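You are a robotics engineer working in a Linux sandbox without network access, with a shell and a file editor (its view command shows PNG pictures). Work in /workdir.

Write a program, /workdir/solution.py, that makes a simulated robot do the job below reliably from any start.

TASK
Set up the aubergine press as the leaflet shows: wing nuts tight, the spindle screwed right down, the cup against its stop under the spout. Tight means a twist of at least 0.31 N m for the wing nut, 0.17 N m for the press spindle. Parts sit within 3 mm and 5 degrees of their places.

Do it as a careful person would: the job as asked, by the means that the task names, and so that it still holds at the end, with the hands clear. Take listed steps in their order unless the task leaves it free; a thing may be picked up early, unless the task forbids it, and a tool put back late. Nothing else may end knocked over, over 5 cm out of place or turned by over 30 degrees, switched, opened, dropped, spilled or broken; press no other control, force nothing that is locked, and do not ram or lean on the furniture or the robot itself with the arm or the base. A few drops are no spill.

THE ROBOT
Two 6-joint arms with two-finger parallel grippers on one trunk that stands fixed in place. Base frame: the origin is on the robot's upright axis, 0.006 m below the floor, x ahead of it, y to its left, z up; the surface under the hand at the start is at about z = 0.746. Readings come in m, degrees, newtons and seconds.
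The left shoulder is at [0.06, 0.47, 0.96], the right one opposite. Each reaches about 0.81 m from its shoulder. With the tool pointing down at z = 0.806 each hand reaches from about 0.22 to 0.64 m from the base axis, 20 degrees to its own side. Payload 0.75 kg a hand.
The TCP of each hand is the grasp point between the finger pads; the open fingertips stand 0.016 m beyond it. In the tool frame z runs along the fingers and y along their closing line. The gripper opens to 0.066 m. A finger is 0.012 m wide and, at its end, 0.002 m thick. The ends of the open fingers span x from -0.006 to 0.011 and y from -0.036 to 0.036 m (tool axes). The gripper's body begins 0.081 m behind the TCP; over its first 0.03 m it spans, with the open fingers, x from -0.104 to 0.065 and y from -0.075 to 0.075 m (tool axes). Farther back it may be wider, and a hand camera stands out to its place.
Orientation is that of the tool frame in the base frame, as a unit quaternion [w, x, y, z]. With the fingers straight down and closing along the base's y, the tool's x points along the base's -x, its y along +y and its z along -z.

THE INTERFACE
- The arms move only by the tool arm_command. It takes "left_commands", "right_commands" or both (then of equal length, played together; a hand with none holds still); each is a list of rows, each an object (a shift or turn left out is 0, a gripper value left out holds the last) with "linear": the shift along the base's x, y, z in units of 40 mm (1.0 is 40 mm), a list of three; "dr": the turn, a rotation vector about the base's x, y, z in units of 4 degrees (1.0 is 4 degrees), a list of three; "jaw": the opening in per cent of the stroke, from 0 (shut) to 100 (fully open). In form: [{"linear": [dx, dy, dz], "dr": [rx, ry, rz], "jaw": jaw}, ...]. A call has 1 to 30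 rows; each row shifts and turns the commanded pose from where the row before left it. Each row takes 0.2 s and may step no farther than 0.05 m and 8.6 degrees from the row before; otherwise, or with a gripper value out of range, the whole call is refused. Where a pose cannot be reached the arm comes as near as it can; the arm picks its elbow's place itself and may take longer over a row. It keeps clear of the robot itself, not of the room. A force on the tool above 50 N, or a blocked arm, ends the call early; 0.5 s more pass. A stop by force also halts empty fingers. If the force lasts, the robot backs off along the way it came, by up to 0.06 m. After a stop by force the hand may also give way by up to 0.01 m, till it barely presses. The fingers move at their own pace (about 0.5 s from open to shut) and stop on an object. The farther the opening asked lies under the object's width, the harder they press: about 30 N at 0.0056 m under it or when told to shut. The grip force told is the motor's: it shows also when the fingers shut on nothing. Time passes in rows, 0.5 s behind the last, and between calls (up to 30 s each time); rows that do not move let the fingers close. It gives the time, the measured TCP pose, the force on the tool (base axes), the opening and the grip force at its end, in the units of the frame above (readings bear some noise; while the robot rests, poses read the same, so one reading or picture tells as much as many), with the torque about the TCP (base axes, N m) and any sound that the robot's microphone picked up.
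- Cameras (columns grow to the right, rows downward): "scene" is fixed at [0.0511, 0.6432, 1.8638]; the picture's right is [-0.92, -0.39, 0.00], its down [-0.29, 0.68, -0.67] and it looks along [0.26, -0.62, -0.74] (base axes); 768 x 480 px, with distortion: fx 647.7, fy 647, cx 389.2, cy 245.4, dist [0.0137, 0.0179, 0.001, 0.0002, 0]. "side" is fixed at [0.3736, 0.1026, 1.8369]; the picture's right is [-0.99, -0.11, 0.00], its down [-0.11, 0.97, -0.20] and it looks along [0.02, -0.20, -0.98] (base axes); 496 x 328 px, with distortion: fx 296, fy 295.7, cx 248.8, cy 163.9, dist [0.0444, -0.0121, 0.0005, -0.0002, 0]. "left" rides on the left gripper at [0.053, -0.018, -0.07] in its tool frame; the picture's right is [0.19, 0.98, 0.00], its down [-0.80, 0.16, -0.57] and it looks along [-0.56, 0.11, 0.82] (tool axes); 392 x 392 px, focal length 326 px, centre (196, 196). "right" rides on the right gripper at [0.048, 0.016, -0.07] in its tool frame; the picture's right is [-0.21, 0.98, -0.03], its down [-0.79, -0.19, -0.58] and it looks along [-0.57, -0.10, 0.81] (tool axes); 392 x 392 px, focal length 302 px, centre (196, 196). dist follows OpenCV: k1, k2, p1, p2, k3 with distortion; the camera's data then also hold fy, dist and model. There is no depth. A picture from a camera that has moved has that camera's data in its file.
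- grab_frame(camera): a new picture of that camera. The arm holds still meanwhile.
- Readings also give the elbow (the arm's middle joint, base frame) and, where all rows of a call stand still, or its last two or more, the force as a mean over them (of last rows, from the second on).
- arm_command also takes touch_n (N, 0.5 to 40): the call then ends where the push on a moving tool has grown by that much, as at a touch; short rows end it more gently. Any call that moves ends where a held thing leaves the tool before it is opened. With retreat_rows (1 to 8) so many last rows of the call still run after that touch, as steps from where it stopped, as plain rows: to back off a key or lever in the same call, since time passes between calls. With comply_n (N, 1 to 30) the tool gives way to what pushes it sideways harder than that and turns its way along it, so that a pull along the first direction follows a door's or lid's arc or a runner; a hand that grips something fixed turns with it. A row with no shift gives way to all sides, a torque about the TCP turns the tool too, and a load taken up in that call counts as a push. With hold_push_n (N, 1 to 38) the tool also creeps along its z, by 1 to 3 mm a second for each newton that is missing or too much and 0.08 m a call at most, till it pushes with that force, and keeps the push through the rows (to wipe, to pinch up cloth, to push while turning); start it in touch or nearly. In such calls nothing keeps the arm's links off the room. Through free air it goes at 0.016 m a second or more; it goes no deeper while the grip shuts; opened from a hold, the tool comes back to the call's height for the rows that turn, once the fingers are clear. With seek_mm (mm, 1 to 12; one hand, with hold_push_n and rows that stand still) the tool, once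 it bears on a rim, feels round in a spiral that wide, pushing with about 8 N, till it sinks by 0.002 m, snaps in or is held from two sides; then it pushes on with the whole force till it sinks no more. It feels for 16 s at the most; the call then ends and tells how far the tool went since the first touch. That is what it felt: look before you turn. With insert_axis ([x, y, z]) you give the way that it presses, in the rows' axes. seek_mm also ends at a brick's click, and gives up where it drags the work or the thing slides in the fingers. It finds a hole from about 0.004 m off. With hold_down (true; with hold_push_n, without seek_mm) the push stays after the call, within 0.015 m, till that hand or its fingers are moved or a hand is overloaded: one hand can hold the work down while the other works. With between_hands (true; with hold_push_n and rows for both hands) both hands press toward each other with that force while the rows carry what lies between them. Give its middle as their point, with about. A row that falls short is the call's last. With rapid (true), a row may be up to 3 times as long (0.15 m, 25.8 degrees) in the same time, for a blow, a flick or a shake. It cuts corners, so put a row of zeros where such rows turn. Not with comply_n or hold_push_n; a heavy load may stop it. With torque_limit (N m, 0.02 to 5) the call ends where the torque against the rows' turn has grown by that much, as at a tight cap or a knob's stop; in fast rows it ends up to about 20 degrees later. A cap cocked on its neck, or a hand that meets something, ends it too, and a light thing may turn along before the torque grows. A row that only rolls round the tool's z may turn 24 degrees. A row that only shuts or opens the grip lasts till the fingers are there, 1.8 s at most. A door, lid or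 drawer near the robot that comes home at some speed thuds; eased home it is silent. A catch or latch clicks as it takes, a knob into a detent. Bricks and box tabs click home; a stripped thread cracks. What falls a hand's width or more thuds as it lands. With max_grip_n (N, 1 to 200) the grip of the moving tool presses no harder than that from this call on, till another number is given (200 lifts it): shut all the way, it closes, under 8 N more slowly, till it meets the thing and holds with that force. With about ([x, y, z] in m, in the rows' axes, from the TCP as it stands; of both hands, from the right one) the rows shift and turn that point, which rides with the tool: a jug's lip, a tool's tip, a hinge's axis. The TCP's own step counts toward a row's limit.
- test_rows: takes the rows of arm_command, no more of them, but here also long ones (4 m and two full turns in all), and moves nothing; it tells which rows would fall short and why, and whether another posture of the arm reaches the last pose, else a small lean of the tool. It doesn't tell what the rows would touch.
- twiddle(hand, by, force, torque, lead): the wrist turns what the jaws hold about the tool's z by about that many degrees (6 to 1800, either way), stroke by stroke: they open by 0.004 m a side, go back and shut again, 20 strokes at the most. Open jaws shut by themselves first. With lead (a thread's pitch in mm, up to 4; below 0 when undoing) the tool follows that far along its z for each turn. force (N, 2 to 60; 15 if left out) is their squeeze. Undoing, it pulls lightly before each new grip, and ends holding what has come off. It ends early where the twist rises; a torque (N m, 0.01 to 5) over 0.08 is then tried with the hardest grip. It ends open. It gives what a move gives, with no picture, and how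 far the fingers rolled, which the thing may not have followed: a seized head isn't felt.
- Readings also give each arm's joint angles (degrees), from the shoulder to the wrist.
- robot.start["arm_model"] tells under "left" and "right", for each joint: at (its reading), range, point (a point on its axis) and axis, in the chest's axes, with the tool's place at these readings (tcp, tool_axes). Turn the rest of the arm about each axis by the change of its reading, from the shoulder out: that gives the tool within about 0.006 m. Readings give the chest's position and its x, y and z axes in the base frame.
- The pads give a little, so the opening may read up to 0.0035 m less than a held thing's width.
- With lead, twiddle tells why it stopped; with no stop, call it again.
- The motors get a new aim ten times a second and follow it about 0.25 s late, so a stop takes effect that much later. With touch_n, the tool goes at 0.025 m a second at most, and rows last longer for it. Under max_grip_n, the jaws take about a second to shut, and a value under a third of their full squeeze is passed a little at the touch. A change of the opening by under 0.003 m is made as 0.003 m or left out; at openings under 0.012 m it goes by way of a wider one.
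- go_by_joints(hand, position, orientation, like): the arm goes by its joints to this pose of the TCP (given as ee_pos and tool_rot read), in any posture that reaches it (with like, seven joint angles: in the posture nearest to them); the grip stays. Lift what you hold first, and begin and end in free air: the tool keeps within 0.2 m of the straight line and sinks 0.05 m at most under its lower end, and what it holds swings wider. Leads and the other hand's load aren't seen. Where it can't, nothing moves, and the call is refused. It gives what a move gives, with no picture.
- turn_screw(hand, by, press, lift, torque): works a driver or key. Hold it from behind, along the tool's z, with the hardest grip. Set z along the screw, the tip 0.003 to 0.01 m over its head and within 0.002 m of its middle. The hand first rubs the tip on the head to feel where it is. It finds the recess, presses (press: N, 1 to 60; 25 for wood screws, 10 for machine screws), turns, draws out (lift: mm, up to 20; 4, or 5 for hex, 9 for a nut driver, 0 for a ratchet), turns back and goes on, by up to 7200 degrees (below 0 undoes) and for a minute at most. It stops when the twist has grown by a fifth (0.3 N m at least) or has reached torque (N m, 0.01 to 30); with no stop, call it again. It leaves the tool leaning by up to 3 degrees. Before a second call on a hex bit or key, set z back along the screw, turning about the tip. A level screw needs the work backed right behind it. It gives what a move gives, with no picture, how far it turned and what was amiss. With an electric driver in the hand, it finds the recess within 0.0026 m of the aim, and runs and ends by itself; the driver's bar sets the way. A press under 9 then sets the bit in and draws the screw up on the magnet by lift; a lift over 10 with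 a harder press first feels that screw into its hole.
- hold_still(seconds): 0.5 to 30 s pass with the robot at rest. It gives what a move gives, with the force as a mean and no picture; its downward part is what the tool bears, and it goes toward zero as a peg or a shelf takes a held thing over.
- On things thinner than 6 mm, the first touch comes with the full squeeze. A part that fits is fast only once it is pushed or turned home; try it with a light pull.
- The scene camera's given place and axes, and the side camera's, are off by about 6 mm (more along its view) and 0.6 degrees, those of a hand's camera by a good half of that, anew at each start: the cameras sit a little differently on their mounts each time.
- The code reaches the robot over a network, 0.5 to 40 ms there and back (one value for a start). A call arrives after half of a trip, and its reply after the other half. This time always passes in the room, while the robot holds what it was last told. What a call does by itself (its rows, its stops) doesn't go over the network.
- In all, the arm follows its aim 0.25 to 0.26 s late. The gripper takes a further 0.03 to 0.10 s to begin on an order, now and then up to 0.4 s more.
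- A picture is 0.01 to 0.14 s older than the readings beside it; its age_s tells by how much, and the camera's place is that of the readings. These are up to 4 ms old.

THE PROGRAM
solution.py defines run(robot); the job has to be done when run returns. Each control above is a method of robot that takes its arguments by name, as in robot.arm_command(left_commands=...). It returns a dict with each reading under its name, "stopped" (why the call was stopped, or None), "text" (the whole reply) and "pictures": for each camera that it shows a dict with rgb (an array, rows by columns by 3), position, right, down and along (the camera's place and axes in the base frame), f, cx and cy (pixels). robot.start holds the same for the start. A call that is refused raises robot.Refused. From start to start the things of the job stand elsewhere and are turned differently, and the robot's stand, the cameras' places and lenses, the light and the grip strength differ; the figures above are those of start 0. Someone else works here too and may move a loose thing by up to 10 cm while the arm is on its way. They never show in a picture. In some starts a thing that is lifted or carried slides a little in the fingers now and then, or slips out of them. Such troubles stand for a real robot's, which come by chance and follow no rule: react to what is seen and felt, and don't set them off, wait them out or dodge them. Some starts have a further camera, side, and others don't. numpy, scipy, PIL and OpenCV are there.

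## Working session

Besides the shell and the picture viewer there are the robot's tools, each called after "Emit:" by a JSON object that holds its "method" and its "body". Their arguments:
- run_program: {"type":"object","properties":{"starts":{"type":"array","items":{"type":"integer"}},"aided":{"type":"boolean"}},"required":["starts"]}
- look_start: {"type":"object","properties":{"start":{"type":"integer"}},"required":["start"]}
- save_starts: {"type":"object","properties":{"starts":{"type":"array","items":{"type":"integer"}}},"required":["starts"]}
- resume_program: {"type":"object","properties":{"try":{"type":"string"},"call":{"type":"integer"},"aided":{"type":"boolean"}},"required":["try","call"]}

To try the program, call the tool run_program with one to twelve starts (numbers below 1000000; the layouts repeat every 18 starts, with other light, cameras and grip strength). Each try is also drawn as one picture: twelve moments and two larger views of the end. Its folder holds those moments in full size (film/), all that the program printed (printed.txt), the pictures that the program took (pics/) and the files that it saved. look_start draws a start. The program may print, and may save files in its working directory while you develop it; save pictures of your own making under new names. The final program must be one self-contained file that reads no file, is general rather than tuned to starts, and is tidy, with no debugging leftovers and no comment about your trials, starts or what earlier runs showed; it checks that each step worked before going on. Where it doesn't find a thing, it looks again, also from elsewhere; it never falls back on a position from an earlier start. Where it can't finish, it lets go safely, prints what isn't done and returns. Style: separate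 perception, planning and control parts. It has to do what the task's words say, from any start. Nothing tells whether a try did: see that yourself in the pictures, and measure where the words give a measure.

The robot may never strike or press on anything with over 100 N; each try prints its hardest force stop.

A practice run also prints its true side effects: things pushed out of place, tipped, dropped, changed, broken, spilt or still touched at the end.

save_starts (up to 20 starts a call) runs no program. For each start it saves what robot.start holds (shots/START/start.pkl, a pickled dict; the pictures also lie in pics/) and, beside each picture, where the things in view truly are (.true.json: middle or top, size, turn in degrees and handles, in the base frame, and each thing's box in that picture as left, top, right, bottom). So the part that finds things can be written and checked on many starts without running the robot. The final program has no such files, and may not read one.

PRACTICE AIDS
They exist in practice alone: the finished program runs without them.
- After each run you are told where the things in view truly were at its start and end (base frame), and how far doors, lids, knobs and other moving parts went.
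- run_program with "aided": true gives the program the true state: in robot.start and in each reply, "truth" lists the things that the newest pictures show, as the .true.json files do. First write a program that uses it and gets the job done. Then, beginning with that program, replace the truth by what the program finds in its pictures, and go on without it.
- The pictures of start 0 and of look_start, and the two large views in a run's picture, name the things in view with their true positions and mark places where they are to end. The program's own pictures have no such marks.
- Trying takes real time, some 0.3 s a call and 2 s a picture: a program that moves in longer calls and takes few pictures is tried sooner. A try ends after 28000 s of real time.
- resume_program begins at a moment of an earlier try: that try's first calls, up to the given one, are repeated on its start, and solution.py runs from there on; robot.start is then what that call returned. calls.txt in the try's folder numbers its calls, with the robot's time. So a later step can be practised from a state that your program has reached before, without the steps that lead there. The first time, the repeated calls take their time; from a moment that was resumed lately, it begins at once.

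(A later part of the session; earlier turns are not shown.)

```bash
cd /workdir && cat src/f_plan.py
```

```text
# ======================================================================================
# Planning
# ======================================================================================

Grip = namedtuple("Grip", "point turn pad width cost", defaults=(0.0,))
Grip.__doc__ = """A way to hold a thing (mm, degrees): its point between the pads, the tool's heading from its x axis,
how far that point lies behind the fingertips, and its width there."""
Handling = namedtuple("Handling", "grips leans force lift")
Handling.__doc__ = """How a kind of thing is carried: the tool's leans, best first, the squeeze (N), the lift (mm)."""
Thread = namedtuple("Thread", "pitch travel")
Thread.__doc__ = """How far a thing sinks with each turn, and from where it is set on to where it is tight (mm)."""
Place = namedtuple("Place", "poses entry sweep", defaults=(0.0,))
Place.__doc__ = """One end of a carry: poses that will do, the offset of the way in, a turn to leave room for."""
Hold = namedtuple("Hold", "cost hand grip tool")
Hold.__doc__ = """A grip by one hand at one lean; tool is the tool's pose in the thing's frame."""
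Leg = namedtuple("Leg", "cost hold start goal")
Leg.__doc__ = """One carry, with the thing's pose at each end."""
Stance = namedtuple("Stance", "hand lean heading")
Stance.__doc__ = """The hand that screws a thing, the tool's lean, and the heading from which its strokes are counted."""

BOSS, WING_TIPS, KNOB = Grip((0, 0, 8.5), 0, 3, 18), Grip((0, 0, 14.5), 90, 7, 46), Grip((0, 0, 87), 30, 10, 50)
HANDLING = {
    "basket": Handling([Grip((0, y, 72), 0, 9, 4) for y in (47.4, -47.4)], (10, 20, 30, 38, 45), 200, 35),
    "plunger": Handling([Grip((0, 0, 37), 0, 7, 30)], (25, 35, 42, 46, 50, 54, 12, 0), 200, 30),
    "tube": Handling([Grip((0, 0, 140), 0, 12, 20)], (50, 60, 40, 70, 30, 78, 20), 200, 45),
    "crossbar": Handling([Grip((-x, 0, 9), 0, 4, 34, 0.02 * x) for x in (0, 14, 28)], (20, 30, 38, 44, 49, 10), 200, 35),
    "nut": Handling([BOSS._replace(turn=a, cost=0.04 * abs(a)) for a in (0, -14, 14)]
                    + [WING_TIPS._replace(turn=90 + a, cost=1.2 + 0.1 * abs(a)) for a in (0, -8, 8)],
                    (15, 22, 28, 34, 40, 46, 5), 200, 30),
    "spindle": Handling([KNOB], (15, 25, 32, 39, 46, 53, 60, 5), 200, 50),
    "cup": Handling([Grip((0, 0, 31), 0, 9, 55)], (30, 38, 43, 48, 20, 53, 10), 15, 30),
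}
THREADS = {"nut": Thread(1.25, 8.3), "spindle": Thread(2.0, 20.0)}
JOINT_LOW = np.radians([-167, -96, 30, -167, 15, -167])
JOINT_HIGH = np.radians([167, 67, 165, 167, 119, 167])
JOINT_RAMP = np.radians([15, 8, 25, 15, 20, 15])
PAD_MIDDLE, FINGERTIP = 3.0, 16.0
FINGER_END = np.array([PAD_MIDDLE, 0.0, FINGERTIP]) * MM
WING_SPOT = np.array([16.5, 6.0, 13.0])  # where the fingers' end is as it pushes a wing: along it, behind it, up (mm)
PRESS_SPOT = np.array([17.5, 6.0, 10.5])  # a hard push begins lower, for the fingers rise with it
WING_GAP, SWEEP_END, KNOB_SWING = 18 * DEG, 8 * DEG, 30 * DEG
BASKET_WEIGHT = 6.3  # N at the most; the other parts are light
HOVER = 24 * MM
RELAY_COST = 1.5


def finger_probes():
    """Points on the skin of a finger whose pad is at y = 0."""
    zs, sections = (-80, -55, -35, 16), np.array([(-24, 31, 6, 26), (-24, 31, 5.5, 26), (-19, 25, 3.5, 22), (-3, 9, 0, 2)])
    points = []
    for z in (*range(-80, -24, 8), *range(-24, 17, 5)):
        x0, x1, y0, y1 = (np.interp(z, zs, values) for values in sections.T)
        points += [(x, y, z) for x in np.linspace(x0, x1, 2 + int((x1 - x0) / 9)) for y in (y0, y1)]
        points += [(x, (y0 + y1) / 2, z) for x in (x0, x1)]
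    return np.array(points) * MM


FINGER_PROBES = finger_probes()
BODY_BALLS = np.array([(1, y, -92, 24) for y in range(-60, 61, 15)] + [(-2, 0, z, 36) for z in (-125, -150, -175)]
                      + [(-84, 0, -118, 36), (-52, 0, -122, 28)]) * MM


def joint_room(q):
    """For each joint, how far it is from full stretch, a straight wrist or its end: 0 there, 1 when well clear."""
    return np.minimum(np.minimum(q - JOINT_LOW, JOINT_HIGH - q) / JOINT_RAMP, 1)


def strain(q):
    room = joint_room(q)
    return math.inf if room.min() < -0.15 else float(((1 - room) ** 2 - 10 * np.minimum(room, 0)).sum())


def lifting_power(hand, tool):
    """The weight (N) that the shoulder's motor can raise there, against the friction that comes with it."""
    arm_lever, load_lever = (norm(level(tool @ [0, 0, z] - shoulder(hand))) for z in (-0.1, 0.0))
    return (7.0 - 7.8 * arm_lever) / load_lever


def spun(pose, step_deg):
    """The pose turned about its own axis in steps all the way round."""
    return [pose @ Pose(r=rot_z(a * DEG)) for a in range(0, 360, step_deg)]


def approach(grasp):
    """The tool's poses on the way to a grasp: where it takes a last look, above the grasp, and the grasp."""
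    above = grasp.shifted(0.028 * UP)
    return [above.shifted(-0.04 * grasp.r[:, 2]).turned(0.15 * np.cross(UP, grasp.r[:, 2])), above, grasp]


def alike(thing):
    """The poses in which the thing would look just as it does."""
    return spun(thing.pose, SYMMETRY.get(thing.kind, 10))


def grip_pose(grip, scale, lean):
    """The tool's pose in the thing's frame."""
    axes = tool_axes(grip.turn * DEG, lean)
    return Pose((np.multiply(grip.point, scale) - axes @ [PAD_MIDDLE, 0, FINGERTIP - grip.pad]) * MM, axes)


def opening_for(grip):
    return min((grip.width + 20) * MM, JAW_STROKE)


def holds(thing):
    handling = HANDLING[thing.kind]
    return [Hold(0.08 * rank + grip.cost, hand, grip, grip_pose(grip, thing.scale, lean * DEG))
            for hand in SIDE for rank, lean in enumerate(handling.leans) for grip in handling.grips]


def best_leg(thing, takes, puts):
    """The cheapest carry, given each hold's best (cost, pose) at its two ends."""
    legs = []
    for hold, take, put in zip(holds(thing), takes, puts):
        if take and put:
            overload = max(BASKET_WEIGHT * (thing.kind == "basket") - lifting_power(hold.hand, take[1] @ hold.tool), 0)
            legs.append(Leg(hold.cost + take[0] + 1.5 * (put[0] + overload), hold, take[1], put[1]))
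    return min(legs, key=lambda leg: leg.cost, default=Leg(math.inf, None, None, None))


def poke_pose(nut, stance, angle, spot=WING_SPOT):
    """The tool's pose with the end of its shut fingers behind a wing that stands at this angle."""
    axes = tool_axes(stance.heading, stance.lean)
    return Pose(nut.pose.p + rot_z(stance.heading + angle) @ spot * nut.scale * MM - axes @ FINGER_END, axes)


def poke_place(nut, stance, tool):
    """The angle of a wing that the fingers' end touches, and how far out and how high (mm) it does so."""
    offset = (tool @ FINGER_END - nut.pose.p) / (nut.scale * MM)
    out = math.sqrt(max(norm(offset[:2]) ** 2 - WING_SPOT[1] ** 2, 0))
    angle = bearing(offset) - math.atan2(WING_SPOT[1], out) - stance.heading
    return wrap(angle - 115 * DEG) + 115 * DEG, out, offset[2]


def squared(stance, angle):
    """The stance turned so that the fingers meet a wing more squarely from this angle, and that angle from it."""
    turn = 0.27 * (angle - 125 * DEG)
    return stance._replace(heading=stance.heading + turn), angle - turn


def stroke_start(thing, stance):
    """The angle at which the next stroke begins: behind a wing that can be pushed away, or on two flats of a knob."""
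    yaw = thing.pose.yaw - stance.heading
    if thing.kind == "nut":
        return wrap(yaw - 124 * DEG, math.pi) + 124 * DEG + WING_GAP
    return min(wrap(yaw + (KNOB.turn - 12) * DEG, 60 * DEG) + 12 * DEG, KNOB_SWING + 6 * DEG)


def working_poses(thing, stance):
    """The tool's poses while it screws a thing, from the highest to the lowest."""
    if thing.kind == "nut":
        angles, top = np.radians([230, 175, 120, 65, 10]), HOVER
        poses = [poke_pose(thing, stance, a) for a in angles] + [poke_pose(thing, *squared(stance, a)) for a in angles]
    else:
        poses, top = [knob_pose(thing, stance, share * KNOB_SWING) for share in np.linspace(-1.2, 1.2, 9)], 0.0
    return [pose.shifted(height * UP) for height in (top, -THREADS[thing.kind].travel * MM) for pose in poses]


def knob_pose(spindle, stance, angle):
    square = rot_z(stance.heading + angle - KNOB.turn * DEG)
    return Pose(spindle.pose.p, square) @ grip_pose(KNOB, spindle.scale, stance.lean)


def cheapest(options, extra_cost):
    """The option (cost, ...) that is cheapest once a dear extra cost is added, or None."""
    best = None
    for option in sorted((o for o in options if o[0] < math.inf), key=lambda o: o[0]):
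        if best and option[0] >= best[0]:
            break
        cost = option[0] + extra_cost(*option[1:])
        if cost < (best[0] if best else math.inf):
            best = (cost, *option[1:])
    return best


def crowding(clearance, least, ample):
    return math.inf if clearance < least else 2 * max(0.0, (ample - clearance) / (ample - least)) ** 2


class Planner:
    """Chooses grips, viewpoints and free routes. It moves nothing."""

    def __init__(self, rig, scene):
        self.rig, self.scene = rig, scene
        self.arms = {}

    def note_arms(self, joints, openings):
        self.arms = {hand: (joints[hand], openings[hand]) for hand in SIDE}

    def obstacles(self, hand=None, without=None):
        """The things about, and with a hand named, the other arm and its load."""
        things = self.scene.others(without) + [Thing("trunk", Pose())]
        if hand:
            (q, opening), load = self.arms[OTHER[hand]], self.scene.held.get(OTHER[hand])
            things += self.rig.bodies(OTHER[hand], q, opening)
            things += [load.at(self.rig.tool(OTHER[hand], q) @ load.pose)] if load else []
        return things

    def balls(self, hand, qs, opening, load):
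        """Middles (posture x ball x 3) and radii of balls that cover the arm and its load."""
        finger, camera = FINGER_PROBES + [0, opening / 2, 0], self.rig.mount(hand) @ [0, 0, -13 * MM]
        points = np.vstack([finger, finger * [1, -1, 1]] + ([load.surface()] if load else []))
        balls = np.vstack([np.pad(points, ((0, 0), (0, 1))), BODY_BALLS, [*camera, 14 * MM],
                           [32 * MM, camera[1], -84 * MM, 10 * MM]])
        middles = []
        for q in qs:
            hinges, tool = self.rig.limbs(hand, q)
            middles.append(np.vstack([tool @ balls[:, :3], np.linspace(hinges[1], hinges[2], 8)]))
        return np.array(middles), np.concatenate([balls[:, 3], np.full(8, 40 * MM)])

    def clearance(self, hand, qs, opening, obstacles, load=None, finger_bonus=0.0, floor=0.015):
        """For each posture the least distance, up to 5 cm, to the obstacles and to a floor above the table."""
        middles, radii = self.balls(hand, qs, opening, load)
        radii = np.broadcast_to(np.where(radii, radii, -finger_bonus), middles.shape[:2])
        gaps = np.minimum(middles[..., 2] - np.minimum(radii, 9 * radii) - self.rig.table - floor, 0.05)
        for thing in obstacles:
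            near = thing.bounds_distance(middles) - radii < gaps.min(1, keepdims=True)
            if near.any():
                gaps[near] = np.minimum(gaps[near], thing.distance(middles[near]) - radii[near])
        return gaps.min(1)

    def blend(self, hand, a, b):
        """Postures from a to b; a load tilts no more than it must. None if the arm can't follow them."""
        shares = np.linspace(0, 1, 3 + int(np.abs((b - a) * [1, 1, 0.7, 0.4, 0.4, 0.4]).max() / (1.2 * DEG)))
        qs = a + np.outer(shares, b - a)
        if hand in self.scene.held:
            ups = [self.rig.tool(hand, q).r[2] for q in (a, b)]
            for i, share in enumerate(shares):
                hinges, tool = self.rig.limbs(hand, qs[i])
                righting = np.cross(tool.r @ unit(ups[0] + share * (ups[1] - ups[0])), UP)
                qs[i] = self.rig.joints(hand, tool.turned(righting, hinges[2]))
            room = joint_room(qs)
            if np.abs(np.diff(qs, axis=0)).max() > 15 * DEG or room.min() < min(room[[0, -1]].min(), -0.15) - 0.2:
                return None
            if self.scene.held[hand].kind == "basket" and self.overtaxes(hand, qs):
                return None
        return qs

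    def overtaxes(self, hand, qs):
        """Whether the shoulder has to raise the basket where it may be too weak, and is weaker than where it is now."""
        now, *powers = (lifting_power(hand, forward(hand, q)) for q in (self.arms[hand][0], *qs[1:]))
        rises = np.maximum(-np.diff(qs[:, 1]), 0)
        return rises[np.less(powers, min(BASKET_WEIGHT, now - 0.1))].sum() > 1 * DEG

    def drag(self, hand):
        """The tool's pose after drawing its load over the table, past the other things, to where it lifts best."""
        (q, opening), load, options = self.arms[hand], self.scene.held[hand], []
        tool, obstacles = self.rig.tool(hand, q), self.obstacles(hand)
        for turn, length in itertools.product(range(-60, 61, 20), (0.03, 0.06, 0.09)):
            goal = tool.shifted(length * along(bearing(shoulder(hand) - tool.p) + turn * DEG))
            qs = [self.rig.joints(hand, pose) for pose in straight(tool, goal, 6)[1:]]
            options.append((max(map(strain, qs)) - lifting_power(hand, goal), goal, qs))
        best = cheapest(options, lambda goal, qs: crowding(
            self.clearance(hand, qs, opening, obstacles, load, floor=-0.05).min(), 5 * MM, 15 * MM))
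        if best is None:
            raise Trouble(f"the {load.kind} can't be drawn nearer")
        return best[1]

    def retreats(self, hand, q):
        """The posture itself, and some with the tool higher and nearer to the shoulder."""
        tool = self.rig.tool(hand, q)
        inward = unit(level(shoulder(hand) - tool.p))
        qs = [self.rig.joints(hand, tool.shifted(up * UP + back * inward))
              for up in (0.0, 0.04, 0.1, 0.18, 0.28) for back in (0.0, 0.05, 0.12, 0.22) if up or back]
        return [q] + [v for v in qs if strain(v) < math.inf]

    def route(self, hand, goal):
        """Finely spaced postures that lead the arm, with what it holds, to the goal posture."""
        (start, opening), load = self.arms[hand], self.scene.held.get(hand)
        obstacles, known = self.obstacles(hand), {}
        ends = np.array([self.rig.tool(hand, q).p for q in (start, goal)])
        end_gaps = self.clearance(hand, [start, goal], opening, obstacles, load)

        def stretch(a, b, margin):
            key = a.tobytes() + b.tobytes()
            if key not in known:
                qs, least = self.blend(hand, a, b), -1.0
                if qs is not None:
                    places = np.array([self.rig.tool(hand, q).p for q in qs])
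                    gaps = self.clearance(hand, qs, opening, obstacles, load)
                    excused = (end_gaps - 2 * MM + 0.12 * norm(places[:, None] - ends)).min(1)
                    least = gaps[gaps < excused].min(initial=1.0)
                known[key] = qs, least
            return known[key][0] if known[key][1] > margin else None

        ways = [[start, a, b, goal] for a in self.retreats(hand, start) for b in self.retreats(hand, goal)]
        ways.sort(key=lambda way: np.abs(np.diff(way, axis=0)[:, :3]).max(1).sum())
        for margin in (0.035, 0.02, 0.008):
            for way in ways:
                if all(stretch(way[i], way[i + 1], margin) is not None for i in (0, 2, 1)):
                    return np.vstack([stretch(a, b, margin) for a, b in zip(way, way[1:])])
        raise Trouble(f"the {hand} arm has no free route")

    def lookout(self, hand, points, distance, eyes=(), screens=()):
        """A posture from which the hand's camera sees the points well, and not as the eyes before did."""
        middle, obstacles, options = points.mean(0), self.obstacles(hand) + list(screens), []
        for turn, lean, far in itertools.product(range(-90, 91, 15), range(-25, 56, 16), (1, 1.3, 1.7, 2.2)):
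            axes = tool_axes(bearing(middle - shoulder(hand)) + turn * DEG, lean * DEG)
            camera = Pose(r=axes) @ self.rig.mount(hand)
            ray = camera.r @ unit([0, -0.17, 1])
            q = self.rig.joints(hand, Pose(middle - far * distance * ray - camera.p, axes))
            sameness = sum(4 * max(0.0, 1 - norm(np.cross(ray, unit(middle - eye))) / 0.75) for eye in eyes)
            cost = strain(q) + 1.5 * far + sameness + 0.3 * np.abs(q - self.arms[hand][0]).max()
            options.append((cost, q, middle - far * distance * ray))

        def hindrance(q, eye):
            cost = crowding(self.clearance(hand, [q], JAW_STROKE, obstacles)[0], 0.028, 0.045)
            if cost < math.inf:
                lifted = points + 3 * MM * unit(eye - points)
                cost += 6 * np.any([thing.hides(eye, lifted) for thing in obstacles], axis=0).mean()
            return cost

        best = cheapest(options, hindrance)
        if best is None:
            raise Trouble(f"the {hand} camera can't be brought into view")
        return best[1]

    def tightness(self, hand, qs, opening, obstacles):
        gaps = self.clearance(hand, qs, opening, obstacles, finger_bonus=3 * MM, floor=0.0)
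        return crowding(gaps.min(), 3 * MM, 13 * MM)

    def best_end(self, name, hold, place):
        """The cheapest (cost, pose) among the poses at one end of a carry with this hold, or None."""
        options = []
        for pose in place.poses:
            tool = pose @ hold.tool
            if tool.r[2, 2] < 0 and strain(self.rig.joints(hold.hand, tool)) < math.inf:
                tools = [tool.shifted(t * place.entry) for t in (1, 0.6, 0.3)] + approach(tool)
                tools += [tool.turned(t * place.sweep * UP, pose.p) for t in (0.5, 1) if place.sweep]
                qs = np.array([self.rig.joints(hold.hand, t) for t in tools])
                cost = max(map(strain, qs)) + 0.05 * (np.ptp(qs, axis=0).max() ** 4 + qs[0, 5] ** 2) + 6 * pose.tilt
                if name == "basket":  # far out, its weight adds so much friction that the arm can hardly lift it
                    cost += 200 * max(norm(level(tool.p - shoulder(hold.hand))) - 0.6, 0.0) ** 2
                options.append((cost, pose, qs))
        obstacles = self.obstacles(without=name)
        return cheapest(options, lambda pose, qs: self.tightness(hold.hand, qs, opening_for(hold.grip), obstacles))

    def ends(self, name, place):
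        return [self.best_end(name, hold, place) for hold in holds(self.scene.things[name])]

    def spare_places(self, name, thing):
        """Free places on the table where both hands reach, the roomiest first."""
        obstacles, places = self.obstacles(without=name), []
        spots = np.array(list(itertools.product(np.arange(0.25, 0.46, 0.02), np.arange(-0.14, 0.15, 0.02),
                                                [self.rig.table])))
        for yaw in range(0, 180, 20) if SYMMETRY.get(thing.kind) == 180 else [0]:
            points = spots[:, None] + thing.at(Pose(r=rot_z(yaw * DEG))).surface()[::3]
            room = np.min([obstacle.distance(points).min(1) for obstacle in obstacles], axis=0)
            for side in (-0.05, 0.05):
                best = np.argmax(np.minimum(room, 0.07) - 0.25 * norm(spots[:, :2] - [0.3, side]))
                if room[best] > 0.02:
                    places.append((room[best], Place(alike(thing.at(Pose(spots[best], rot_z(yaw * DEG)))), HOVER * UP)))
        return [place for _, place in sorted(places, key=lambda item: -item[0])]

    def carry(self, name, place):
        """The whole cost, the next carry toward the place, and the spare place where that ends, if the thing has to
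        change hands or be taken anew."""
        thing = self.scene.things[name]
        takes, puts = self.ends(name, Place(alike(thing), HANDLING[thing.kind].lift * MM * UP)), self.ends(name, place)
        direct = best_leg(thing, takes, puts)
        options = [(direct.cost, direct, None)]
        if direct.cost > RELAY_COST and thing.kind != "spindle":
            for spare in self.spare_places(name, thing):
                between = self.ends(name, spare)
                first = best_leg(thing, takes, between)
                options.append((first.cost + best_leg(thing, between, puts).cost + RELAY_COST, first, spare))
        return min(options, key=lambda option: option[0])

    def room_to_turn(self, hand, axis):
        """How far, up to a quarter turn, the tool can swing clockwise about the upright through this point."""
        (q, opening), room = self.arms[hand], 20 * DEG
        tool, obstacles = self.rig.tool(hand, q), self.obstacles(hand)
        while room < 89 * DEG:
            turned = tool.turned(-(room + 8 * DEG) * UP, axis)
            qs = [self.rig.joints(hand, turned.shifted(height * UP)) for height in (0.0, HOVER)]
            if max(map(strain, qs)) + self.tightness(hand, qs, opening + 21 * MM, obstacles) == math.inf:
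                break
            room += 5 * DEG
        return room

    def stance(self, name):
        """The easiest stance from which a thing can be screwed all the way down."""
        thing, options = self.scene.things[name], []
        for hand, lean, turn in itertools.product(SIDE, range(24, 61, 3), range(-30, 31, 10)):
            stance = Stance(hand, lean * DEG, bearing(thing.pose.p - shoulder(hand)) + turn * DEG)
            qs = [self.rig.joints(hand, pose) for pose in working_poses(thing, stance)]
            options.append((max(map(strain, qs)) + 0.025 * lean + 0.01 * abs(turn), stance, qs))
        obstacles, opening = self.obstacles(without=name), 0.0 if thing.kind == "nut" else JAW_STROKE
        best = cheapest(options, lambda stance, qs: self.tightness(stance.hand, qs[:len(qs) // 2], opening, obstacles))
        if best is None:
            raise Trouble(f"no hand can turn the {name}")
        return best[1]
```

```bash
cd /workdir && cat src/i_steps.py; cat exp/n1.py; cat exp/all.py; cat build.py; cat lg.sh
```

```text
# ======================================================================================
# The job
# ======================================================================================

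BAR_SEAT = PLATE_TOP + TUBE_LENGTH
Step = namedtuple("Step", "name base point rim slack run_up", defaults=(None, 0.0))
Step.__doc__ = """A part, what it goes onto, its place there, and the height at which it first meets that. For a part
that nothing centres: how far off it may end, and how far in front of its place it is set down (mm)."""
STEPS = (
    Step("basket", "press", (0, 0, DISH_FLOOR), 81, 2.2),
    Step("plunger", "basket", (0, 0, 53), 81, 2.2),
    Step("first tube", "press", (0, ROD_OFFSET, PLATE_TOP), ROD_TOP),
    Step("second tube", "press", (0, -ROD_OFFSET, PLATE_TOP), ROD_TOP),
    Step("crossbar", "press", (0, 0, BAR_SEAT), ROD_TOP),
    Step("first nut", "press", (0, ROD_OFFSET, ROD_TOP), ROD_TOP),
    Step("second nut", "press", (0, -ROD_OFFSET, ROD_TOP), ROD_TOP),
    Step("spindle", "crossbar", (0, 0, BOSS_TOP), BOSS_TOP),
    Step("cup", "press", (CUP_PLACE + 1.3, 0, PLATE_TOP), PLATE_TOP, 2.2, 24),
)


def place_of(step, scene):
    base, kind = scene.things[step.base], PARTS[step.name]
    poses = spun(Pose(base.point(*step.point), rot_z(base.pose.yaw + 90 * DEG)), 180 if kind == "crossbar" else 10)
    if kind == "crossbar":  # its holes leave room for a cant, which eases a long reach
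        poses = [pose.turned(cant * DEG * pose.r[:, 0], pose @ (BAR_TOP / 3 * MM * UP))
                 for pose in poses for cant in (0, -4, 4, -8, 8)]
    entry = base.pose.r @ [-step.run_up, 0, step.rim - step.point[2]] * base.scale * MM + HOVER * UP
    return Place(poses, entry, -30 * DEG * (kind in THREADS))


class Job(Skills):
    def deal(self, first, second):
        """Shares two like parts between their two places in the easier way."""
        things = self.scene.things
        twins, costs = (things[first.name], things[second.name]), []
        for order in (twins, twins[::-1]):
            things[first.name], things[second.name] = order
            costs.append(self.plan.carry(first.name, place_of(first, self.scene))[0])
            del things[first.name]
            costs[-1] += self.plan.carry(second.name, place_of(second, self.scene))[0]
        say("deal", np.array(costs))
        things[first.name], things[second.name] = twins if costs[0] <= costs[1] else twins[::-1]

    def bring(self, step):
        """Carries a part to its seat or, if it has to change hands, to a free place on the table."""
        things, place = self.scene.things, place_of(step, self.scene)
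        cost, leg, spare = self.plan.carry(step.name, place)
        if cost == math.inf:
            raise Trouble(f"no hand can carry the {step.name} from where it lies")
        hand, under_spout = leg.hold.hand, step.run_up and self.near_place(step)
        say("LEG", step.name, hand, "%.2f" % leg.cost, "relay" if spare else "", "lean %.0f" % (180 - leg.hold.tool.tilt / DEG), "cant %.0f" % (leg.goal.tilt / DEG), leg.hold.grip[:2])
        if not self.take(step.name, leg):
            return self.find(step.name)
        if not under_spout:
            self.hoist(hand)
            if spare:
                self.insert(hand, None, leg.goal, 0.0)
                return self.let_go(hand, leg.goal)
            seat = things[step.base].pose.inverse() @ leg.goal.shifted(level(place.entry))
            self.insert(hand, step.base, seat, place.entry[2] - HOVER)
        if step.slack:
            self.centre(hand, self.spot(step))
        self.let_go(hand, Pose(self.spot(step), rot_z((self.arms[hand].tool @ self.scene.held[hand].pose).yaw)))

    def spot(self, step):
        """Where a part is to end; one that nothing centres is lined up with the press itself."""
        press, base = (self.scene.things[name] for name in ("press", step.base))
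        return base.point(*step.point) + bool(step.slack) * level(press.pose.p - base.pose.p)

    def offset(self, step):
        return self.scene.things[step.name].pose.p - self.spot(step)

    def near_place(self, step):
        return norm(level(self.offset(step))) < 0.02

    def in_place(self, step):
        """Looks whether a part sits where it belongs."""
        things, kind = self.scene.things, PARTS[step.name]
        things[step.name] = things[step.name].at(things[step.name].pose.shifted(-max(self.offset(step)[2], 0) * UP))
        points, views = things[step.name].surface()[::4], []
        hand = min(SIDE, key=lambda side: norm(self.arms[side].tool.p - points.mean(0)))
        spread = upright_leeway(kind, 2) + leeway((0, 0, 1), (1, 1, 0))
        self.arms[hand].jaws(JAW_STROKE)
        for count in (2, 1, 1):
            views = self.look(hand, points, 0.14 + norm(np.ptp(points, axis=0)) / 2, count, views=views)
            self.refit_base(step.base, views[-2:])
            if any(self.refit(step.name, views[-2:], wide * spread) for wide in (1, 3)):
                break
        else:
            self.find(step.name)
        offset, sunk = self.offset(step) / MM, THREADS[kind].travel if kind in THREADS else 0
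        say("CHECK", step.name, offset, "tilt %.1f" % (things[step.name].pose.tilt / DEG), tr(kind, things[step.name].pose.p))
        return (norm(offset[:2]) < (step.slack or 3.5) and -6 - sunk < offset[2] < 3
                and things[step.name].pose.tilt < 4.5 * DEG)

    def tighten(self, step):
        """Screws a part down and checks that it has gone the whole way."""
        (self.screw_spindle if step.name == "spindle" else self.screw_nut)(step.name)
        thing = self.scene.things[step.name]
        say("TIGHT", step.name, self.offset(step) / MM, tr(PARTS[step.name], thing.pose.p))
        if not self.in_place(step) or self.offset(step)[2] / MM > 2.5 - THREADS[thing.kind].travel * thing.scale:
            raise Trouble(f"the {step.name} binds before it is down")

    def assemble(self, step):
        """Goes on, from whatever the cameras show, until a part is in its place."""
        mishaps, upset, lost = 0, False, False
        for _ in range(14):
            try:
                if upset:
                    lost = self.make_safe() or lost
                if lost and not self.near_place(step):
                    self.find(step.name)
                upset = lost = False
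                if self.near_place(step) and self.in_place(step):
                    return self.tighten(step) if PARTS[step.name] in THREADS else None
                self.bring(step)
            except Trouble as mishap:
                say("MISHAP", mishap)
                mishaps, upset = mishaps + 1, True
                if mishaps == 5:
                    raise mishap
        raise Trouble(f"the {step.name} could not be brought to its place")

    def work(self):
        for step, following in zip(STEPS, STEPS[1:] + STEPS[:1]):
            say("=====", step.name, "clock %.0f" % self.link.reply["clock"])
            if PARTS[step.name] == PARTS[following.name]:
                self.deal(step, following)
            self.assemble(step)
            self.scene.loose.remove(step.name)

    def clear_hands(self):
        for _, hand in itertools.product(range(3), SIDE):
            with suppress(Trouble):
                if self.scene.held:
                    self.make_safe()
                try:
                    self.park(hand)
                except Trouble:
                    self.withdraw(hand)


def run(robot):
    job = Job(robot)
    try:
        job.get_ready()
        job.work()
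        print("The press is set up.")
    except Trouble as trouble:
        print(f"Stopped: {trouble}. Not done:", ", ".join(s.name for s in STEPS if s.name in job.scene.loose))
    finally:
        job.clear_hands()
def experiment(j):
    name=[s.name for s in STEPS if s.name in j.scene.loose][0]
    for h,a in j.arms.items(): a.relax()
    for k in range(3):
        say('=====',name,k); j.screw_nut(name)
    j.clear_hands()
def experiment(j):
    try:
        j.get_ready()
        for n,t in j.scene.things.items(): say(n,t.pose.p/MM,'%.1f %.3f'%(t.pose.yaw/DEG,t.scale))
        j.work(); print('DONE')
    finally:
        j.clear_hands()
        j.view('scene'); say('clock %.0f'%j.link.reply['clock'])
#!/usr/bin/env python3
"""build.py final | build.py EXP [RUN CALL]"""
import sys,glob,pickle,zlib,base64,re
src=''.join(open(f).read() for f in sorted(glob.glob('/workdir/src/[a-z]_*.py')))
if sys.argv[1]=='final':
    src=re.sub(r'(?m)^ *say\(.*\n','',src)
else:
    R={}
    for run,n in zip(sys.argv[2::2],sys.argv[3::2]):
        C=pickle.load(open(f'/workdir/runs/{run}/log.pkl','rb'))['calls']; n=int(n); C=[c for c in C if c['n']<=n]
        print(C[-1]['n'],C[-1]['name'],C[-1]['where'])
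        rep=[c['reply'] for c in C if 'left_ee_pos' in c['reply']][-1]
        R[rep['clock']]=dict(n=n,state=C[-1]['state'],reply=rep)
    R=base64.b64encode(zlib.compress(pickle.dumps(R))).decode() if R else None
    src+=open('/workdir/dev/wrap.py').read()+f'RESUME={R!r}\n'+open(f'/workdir/exp/{sys.argv[1]}.py').read()
import lint; lint.check(src,sys.argv[1]=='final'); compile(src,'solution.py','exec'); open('/workdir/solution.py','w').write(src)
#!/bin/bash
# lg.sh RUN FROMPATTERN [TOPATTERN]
sed -n "/$2/,/${3:-real time}/p" runs/$1/say.txt | grep "^\[" | sed 's/experiment>work>assemble>//; s/; the commanded pose is now the measured one//; s/(the readings are from after the stop)//; s/stopped in //; s/  */ /g'
```

```bash
cd /workdir && cat src/a_geom.py src/b_shapes.py
```

```text
"""Sets up the aubergine press with two soft six-joint arms.

Parts of this file: geometry, shapes, perception, planning, control, and the job itself.
Lengths are in metres and angles in radians unless a name says otherwise.
"""
import itertools
import math
from collections import namedtuple
from contextlib import suppress

import cv2
import numpy as np
from scipy import ndimage, sparse
from scipy.optimize import least_squares
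from scipy.sparse.csgraph import connected_components
from scipy.spatial import ConvexHull
from scipy.spatial.transform import Rotation

DEG = math.pi / 180
MM = 1e-3
UP = np.array([0.0, 0.0, 1.0])
SIDE = {"left": 1.0, "right": -1.0}
OTHER = {"left": "right", "right": "left"}


class Trouble(Exception):
    """A step did not work out."""


# ======================================================================================
# Geometry and kinematics
# ======================================================================================

UPPER_ARM, FOREARM, HAND_LENGTH = 0.3059, 0.3000, 0.1997
ELBOW_CRANK = 11.2 * DEG


def norm(v):
    return np.linalg.norm(v, axis=-1)


def unit(v):
    v = np.asarray(v, float)
    return v / np.maximum(np.linalg.norm(v, axis=-1, keepdims=True), 1e-12)


def level(v):
    return np.asarray(v, float) * [1.0, 1.0, 0.0]


def bearing(v):
    return math.atan2(v[1], v[0])


def along(heading):
    return np.array([math.cos(heading), math.sin(heading), 0.0])


def wrap(angle, period=2 * math.pi):
    return (angle + period / 2) % period - period / 2


def rot(vector):
    return cv2.Rodrigues(np.asarray(vector, float))[0]


def rotvec(matrix):
    return Rotation.from_matrix(matrix).as_rotvec()


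def rot_z(a):
    c, s = math.cos(a), math.sin(a)
    return np.array([[c, -s, 0.0], [s, c, 0.0], [0.0, 0.0, 1.0]])


def rot_y(a):
    c, s = math.cos(a), math.sin(a)
    return np.array([[c, 0.0, s], [0.0, 1.0, 0.0], [-s, 0.0, c]])


def skew(v):
    s = np.zeros(v.shape + (3,))
    s[..., 0, 1], s[..., 0, 2], s[..., 1, 2] = -v[..., 2], v[..., 1], -v[..., 0]
    return s - np.swapaxes(s, -1, -2)


class Pose:
    """A rigid frame: origin p, axes in the columns of r."""

    def __init__(self, p=(0.0, 0.0, 0.0), r=None):
        self.p = np.array(p, float)
        self.r = np.eye(3) if r is None else r

    def __matmul__(self, other):
        if isinstance(other, Pose):
            return Pose(self.p + self.r @ other.p, self.r @ other.r)
        return np.asarray(other, float) @ self.r.T + self.p

    def inverse(self):
        return Pose(-self.r.T @ self.p, self.r.T)

    def local(self, points):
        return (points - self.p) @ self.r

    def shifted(self, by):
        return Pose(self.p + by, self.r)

    def turned(self, vector, about=None):
        r = rot(vector)
        return Pose(self.p if about is None else about + r @ (self.p - about), r @ self.r)

    def minus(self, other):
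        """The shift and the turn that lead from the other frame to this one."""
        return np.concatenate([self.p - other.p, rotvec(self.r @ other.r.T)])

    @property
    def yaw(self):
        return bearing(self.r[:, 0])

    @property
    def tilt(self):
        return math.acos(max(-1.0, min(1.0, self.r[2, 2])))


def tool_axes(heading, lean, roll=0.0):
    """Fingers leaning from straight down toward the heading; without roll they close level."""
    return rot_z(heading) @ rot_y(math.pi - lean) @ rot_z(roll)


def shoulder(hand):
    return np.array([0.06, 0.47 * SIDE[hand], 0.96])


def skeleton(hand, q):
    """Elbow, wrist and tool pose of the nominal arm."""
    m = -SIDE[hand]
    waist = rot_z(m * q[0])
    elbow = shoulder(hand) + UPPER_ARM * (waist @ rot_y(q[1] + ELBOW_CRANK))[:, 2]
    forearm = waist @ rot_y(q[1] + q[2])
    wrist = elbow + FOREARM * forearm[:, 2]
    r = forearm @ rot_z(m * q[3]) @ rot_y(q[4]) @ rot_z(m * q[5])
    return elbow, wrist, Pose(wrist + HAND_LENGTH * r[:, 2], r)


def forward(hand, q):
    return skeleton(hand, q)[2]


def inverse(hand, tool):
    """Joints of the nominal arm, elbow up; beyond its reach the arm comes out stretched."""
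    m = -SIDE[hand]
    w = tool.p - HAND_LENGTH * tool.r[:, 2] - shoulder(hand)
    d = math.sqrt(w @ w)
    c = max(-1.0, min(1.0, (d * d - UPPER_ARM ** 2 - FOREARM ** 2) / (2 * UPPER_ARM * FOREARM)))
    bend = math.acos(c)
    q1 = math.acos(w[2] / d) - math.atan2(FOREARM * math.sin(bend), UPPER_ARM + FOREARM * c) - ELBOW_CRANK
    q2 = bend + ELBOW_CRANK
    e = (rot_z(bearing(w)) @ rot_y(q1 + q2)).T @ tool.r
    return np.array([m * bearing(w), q1, q2, m * math.atan2(e[1, 2], e[0, 2]),
                     math.acos(max(-1.0, min(1.0, e[2, 2]))), m * math.atan2(e[2, 1], -e[2, 0])])


def jacobian(hand, q, point=(0.0, 0.0, 0.0)):
    """How a point of the tool frame shifts, and the tool turns, with each joint."""
    elbow, wrist, tool = skeleton(hand, q)
    m = -SIDE[hand]
    across = rot_z(m * q[0])[:, 1]
    axes = np.array([m * UP, across, across, m * unit(wrist - elbow), tool.r @ rot_z(-m * q[5])[:, 1], m * tool.r[:, 2]])
    hinges = np.array([shoulder(hand), shoulder(hand), elbow, wrist, wrist, wrist])
    return np.hstack([np.cross(axes, tool @ point - hinges), axes]).T


def straight(start, goal, count):
    way = goal.minus(start)
    return [start.turned(t * way[3:]).shifted(t * way[:3]) for t in np.linspace(0, 1, count)]


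def read_pose(reply, hand):
    w, x, y, z = reply[hand + "_tool_rot"]
    return Pose(reply[hand + "_ee_pos"], Rotation.from_quat([x, y, z, w]).as_matrix())


# ======================================================================================
# Shapes (in millimetres, at scale 1; the scale is measured at each start)
# ======================================================================================

def spaced(length):
    """Fractions at which an edge of this length is sampled."""
    count = int(min(max(1.5 * abs(length) ** 0.6, 2), 60))
    return (np.arange(count) + 0.5) / count


class Tube:
    """An upright cylinder. It may have a bore, have six lobes, or be a sector (middle, half width in degrees)."""

    def __init__(self, radius, low, high, bore=0.0, at=(0.0, 0.0), sector=(0, 180), lobes=0.0):
        self.radius, self.low, self.high, self.bore, self.lobes = radius, low, high, bore, lobes
        self.at = np.array([*at, 0.0])
        self.middle, self.half = np.radians(sector)
        points, tangents = [], []
        for r, z in itertools.product((radius, bore) if bore else (radius,), (low, high)):
            a = self.middle + self.half * (2 * spaced(2 * self.half * r) - 1)
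            outward = np.column_stack([np.cos(a), np.sin(a), 0 * a])
            points.append(self.at + (r + lobes * np.cos(6 * a))[:, None] * outward + z * UP)
            tangents.append(unit(r * np.cross(UP, outward) - 6 * lobes * np.sin(6 * a)[:, None] * outward))
        self.points, self.tangents = np.vstack(points), np.vstack(tangents)
        self.heights = np.outer(low + (high - low) * spaced(high - low), UP)

    def outline(self, eye):
        e = eye - self.at
        graze = math.acos(min(1.0, self.radius / max(math.hypot(e[0], e[1]), 1e-6)))
        flanks = [self.at + self.radius * along(a) + self.heights for a in (bearing(e) - graze, bearing(e) + graze)
                  if abs(wrap(a - self.middle)) <= self.half and not self.lobes]
        return (np.vstack([self.points] + flanks),
                np.vstack([self.tangents, np.tile(UP, (len(flanks) * len(self.heights), 1))]))

    def hides(self, eye, points):
        p, d = points - self.at, eye - points
        a, b = d[:, 0] ** 2 + d[:, 1] ** 2 + 1e-9, p[:, 0] * d[:, 0] + p[:, 1] * d[:, 1]
        nearest = p[:, 0] ** 2 + p[:, 1] ** 2 - b * b / a
        planes = (np.array([[self.low + SKIN], [self.high - SKIN]]) - p[:, 2]) / (d[:, 2] + 1e-9)
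        chord = np.sqrt(np.maximum((self.radius - SKIN) ** 2 - nearest, 0) / a)
        enter = np.maximum(np.maximum(planes.min(0), -b / a - chord), 0)
        leave = np.minimum(np.minimum(planes.max(0), -b / a + chord), 1)
        hidden = enter < leave
        if self.bore:
            walls = [self.distance(points + t[:, None] * d) < -SKIN / 2 for t in (enter, leave)]
            hidden &= walls[0] | walls[1]
        return hidden

    def distance(self, points):
        p = points - self.at
        r = np.hypot(p[..., 0], p[..., 1])
        aside = np.maximum(r - self.radius, self.bore - r) if self.bore else r - self.radius - self.lobes
        if self.half < 3:
            aside = np.maximum(aside, r * (abs(wrap(np.arctan2(p[..., 1], p[..., 0]) - self.middle)) - self.half))
        beyond = np.maximum(self.low - p[..., 2], p[..., 2] - self.high)
        return np.where((aside > 0) & (beyond > 0), np.hypot(aside, beyond), np.maximum(aside, beyond))


class Hull:
    """The convex body that some corners span."""

    def __init__(self, corners):
        corners = np.array(corners, float)
        hull = ConvexHull(corners)
        self.planes = np.unique(hull.equations.round(5), axis=0)
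        points, tangents, faces = [], [], []
        for i, neighbours in enumerate(hull.neighbors):
            for j in neighbours:
                if i < j and hull.equations[i, :3] @ hull.equations[j, :3] < 0.999:
                    a, b = corners[np.intersect1d(hull.simplices[i], hull.simplices[j])]
                    for share in spaced(norm(b - a)):
                        points.append(a + share * (b - a))
                        tangents.append(unit(b - a))
                        faces.append(hull.equations[[i, j]])
        self.points, self.tangents, self.faces = np.array(points), np.array(tangents), np.array(faces)
        self.sharp = (self.faces[:, 0, :3] * self.faces[:, 1, :3]).sum(1) < 0.6

    def outline(self, eye):
        facing = self.faces @ [*eye, 1.0] > 0
        drawn = self.sharp | (facing[:, 0] != facing[:, 1])
        return self.points[drawn], self.tangents[drawn]

    def hides(self, eye, points):
        gap = points @ self.planes[:, :3].T + self.planes[:, 3] + SKIN
        rate = (eye - points) @ self.planes[:, :3].T + 1e-9
        enter = np.where(rate < 0, -gap / rate, 0).max(1, initial=0)
        return enter < np.where(rate > 0, -gap / rate, 1).min(1, initial=1)

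    def distance(self, points):
        return (points @ self.planes[:, :3].T + self.planes[:, 3]).max(-1)


def box(xs, ys, zs):
    return Hull(list(itertools.product(xs, ys, zs)))


def cone(*rings):
    return Hull([1.004 * radius * along(a * DEG) + z * UP for radius, z in rings for a in range(0, 360, 12)])


class Thing:
    """A body made of tubes and hulls, at a pose and a scale."""

    def __init__(self, kind, pose, scale=1.0, solids=None):
        self.kind, self.pose, self.scale = kind, pose, scale
        self.solids = SHAPES[kind] if solids is None else solids

    def at(self, pose, scale=None):
        return Thing(self.kind, pose, scale or self.scale, self.solids)

    def point(self, x, y, z):
        return self.pose @ (np.array([x, y, z]) * self.scale * MM)

    def own(self, points):
        return self.pose.local(points) / (self.scale * MM)

    def outline(self, eye):
        """Points and tangents of the edges that an eye at this place sees."""
        e = self.own(eye)
        points, tangents = map(np.vstack, zip(*(s.outline(e) for s in self.solids)))
        for solid in self.solids:
            seen = ~solid.hides(e, points)
            points, tangents = points[seen], tangents[seen]
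        return self.pose @ (points * self.scale * MM), tangents @ self.pose.r.T

    def hides(self, eye, points):
        e, p = self.own(eye), self.own(points)
        return np.any([s.hides(e, p) for s in self.solids], axis=0)

    def distance(self, points):
        p = self.own(points)
        return np.min([s.distance(p) for s in self.solids], axis=0) * self.scale * MM

    def bounds_distance(self, points):
        """A quick figure that the distance is not under."""
        corners, p = np.vstack([s.points for s in self.solids]), self.own(points)
        return (np.maximum(corners.min(0) - p, p - corners.max(0)).max(-1) - 2) * self.scale * MM

    def surface(self):
        """Points on the thing's edges and on its upright faces."""
        layers = [s.points for s in self.solids]
        layers += [level(s.points[::3]) + h for s in self.solids if isinstance(s, Tube) for h in s.heights[1::3]]
        return self.pose @ (np.vstack(layers) * self.scale * MM)


def press_shape():
    solids = [box((-141.4, 80.4), (-116.1, 116.1), (0, PLATE_TOP)), cone((45, PLATE_TOP), (43, 22), (26, 27)),
              Tube(25.8, 22, 68), cone((68.6, 67.5), (72.6, 86)), Tube(69.6, 85, 86),
              box((-92.9, -69), (-10.4, 10.4), (67.4, 70.5)),
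              Tube(31.2, PLATE_TOP, 21.3, 26.7, at=(CUP_PLACE, 0), sector=(0, 90))]
    for s in (-1, 1):
        solids += [Tube(3.7, PLATE_TOP, ROD_TOP, at=(0, s * ROD_OFFSET)),
                   box((-92.9, -70), (s * 10.4, s * 13.0), (67.4, 81.7))]
    return solids


def wing(side):
    profile = ((6.5, 3), (12, 3), (23, 14.5), (21.8, 20), (19, 22.4), (15.5, 22.4), (12.5, 20.5), (6.5, 11))
    return Hull([(side * x, y, z) for x, z in profile for y in (-2.2, 2.2)])


def finger_shape(side, sections):
    return Hull([(x, side * y, z) for z, xs, ys in sections for x in xs for y in ys])


SKIN = 0.15
JAW_STROKE = 0.066
PLATE_TOP, DISH_FLOOR, ROD_TOP, ROD_OFFSET, CUP_PLACE = 15.0, 71.8, 195.4, 91.3, -105.3
TUBE_LENGTH, BAR_TOP, BOSS_TOP = 158.0, 14.1, 18.2
SHAPES = {
    "press": press_shape(),
    "basket": [Tube(48.7, 0, 81, 47.2), Tube(44, 0, 56.4)],
    "plunger": [Tube(43.7, 0, 13), Tube(15.1, 13, 45.7)],
    "tube": [Tube(10.05, 0, TUBE_LENGTH, 5.9)],
    "crossbar": [box((-109.3, 109.3), (-17.1, 17.1), (0, BAR_TOP)), Tube(14.3, BAR_TOP, BOSS_TOP, 7.6)]
    + [Tube(5.9, BAR_TOP - 1, BAR_TOP, at=(s * ROD_OFFSET, 0)) for s in (-1, 1)],
    "nut": [Tube(9, 0, 11, 5.2), wing(-1), wing(1)],
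    "spindle": [Tube(5.8, 0, 70.5), Tube(11.7, 70.5, 78.3), Tube(24.4, 78.3, 94.8, lobes=2.1)],
    "cup": [cone((24.3, 0), (28.6, 40.7)), Tube(25.1, 39.7, 40.7)],
    "block": [box((-101, 101), (-30.4, 30.4), (0, 32.5))],
    "leaflet": [Hull([(x, y, z) for x, z in ((-97, 0), (97, 0), (50, 268)) for y in (-212, 212)])],
    "gripper": [box((-19, 21), (-76, 76), (-106, -77)), box((-32, 28), (-28, 28), (-215, -106)),
                box((-107, -32), (-23, 23), (-146, -89))],
    "link": [Tube(33, -25, 325)],
    "trunk": [box((-300, 183), (-620, 620), (0, 838))] + [Tube(85, 835, 1000, at=(60, s * 470)) for s in (-1, 1)],
}
FINGER_SECTIONS = ((16, (-2, 8.5), (0, 1.5)), (-35, (-13, 19), (3.5, 22)), (-55, (-24, 31), (5.5, 26)),
                   (-80, (-17, 24), (6, 26)))
FINGERS = {s: [finger_shape(s, FINGER_SECTIONS[:2]), finger_shape(s, FINGER_SECTIONS[1:])] for s in (-1, 1)}
```

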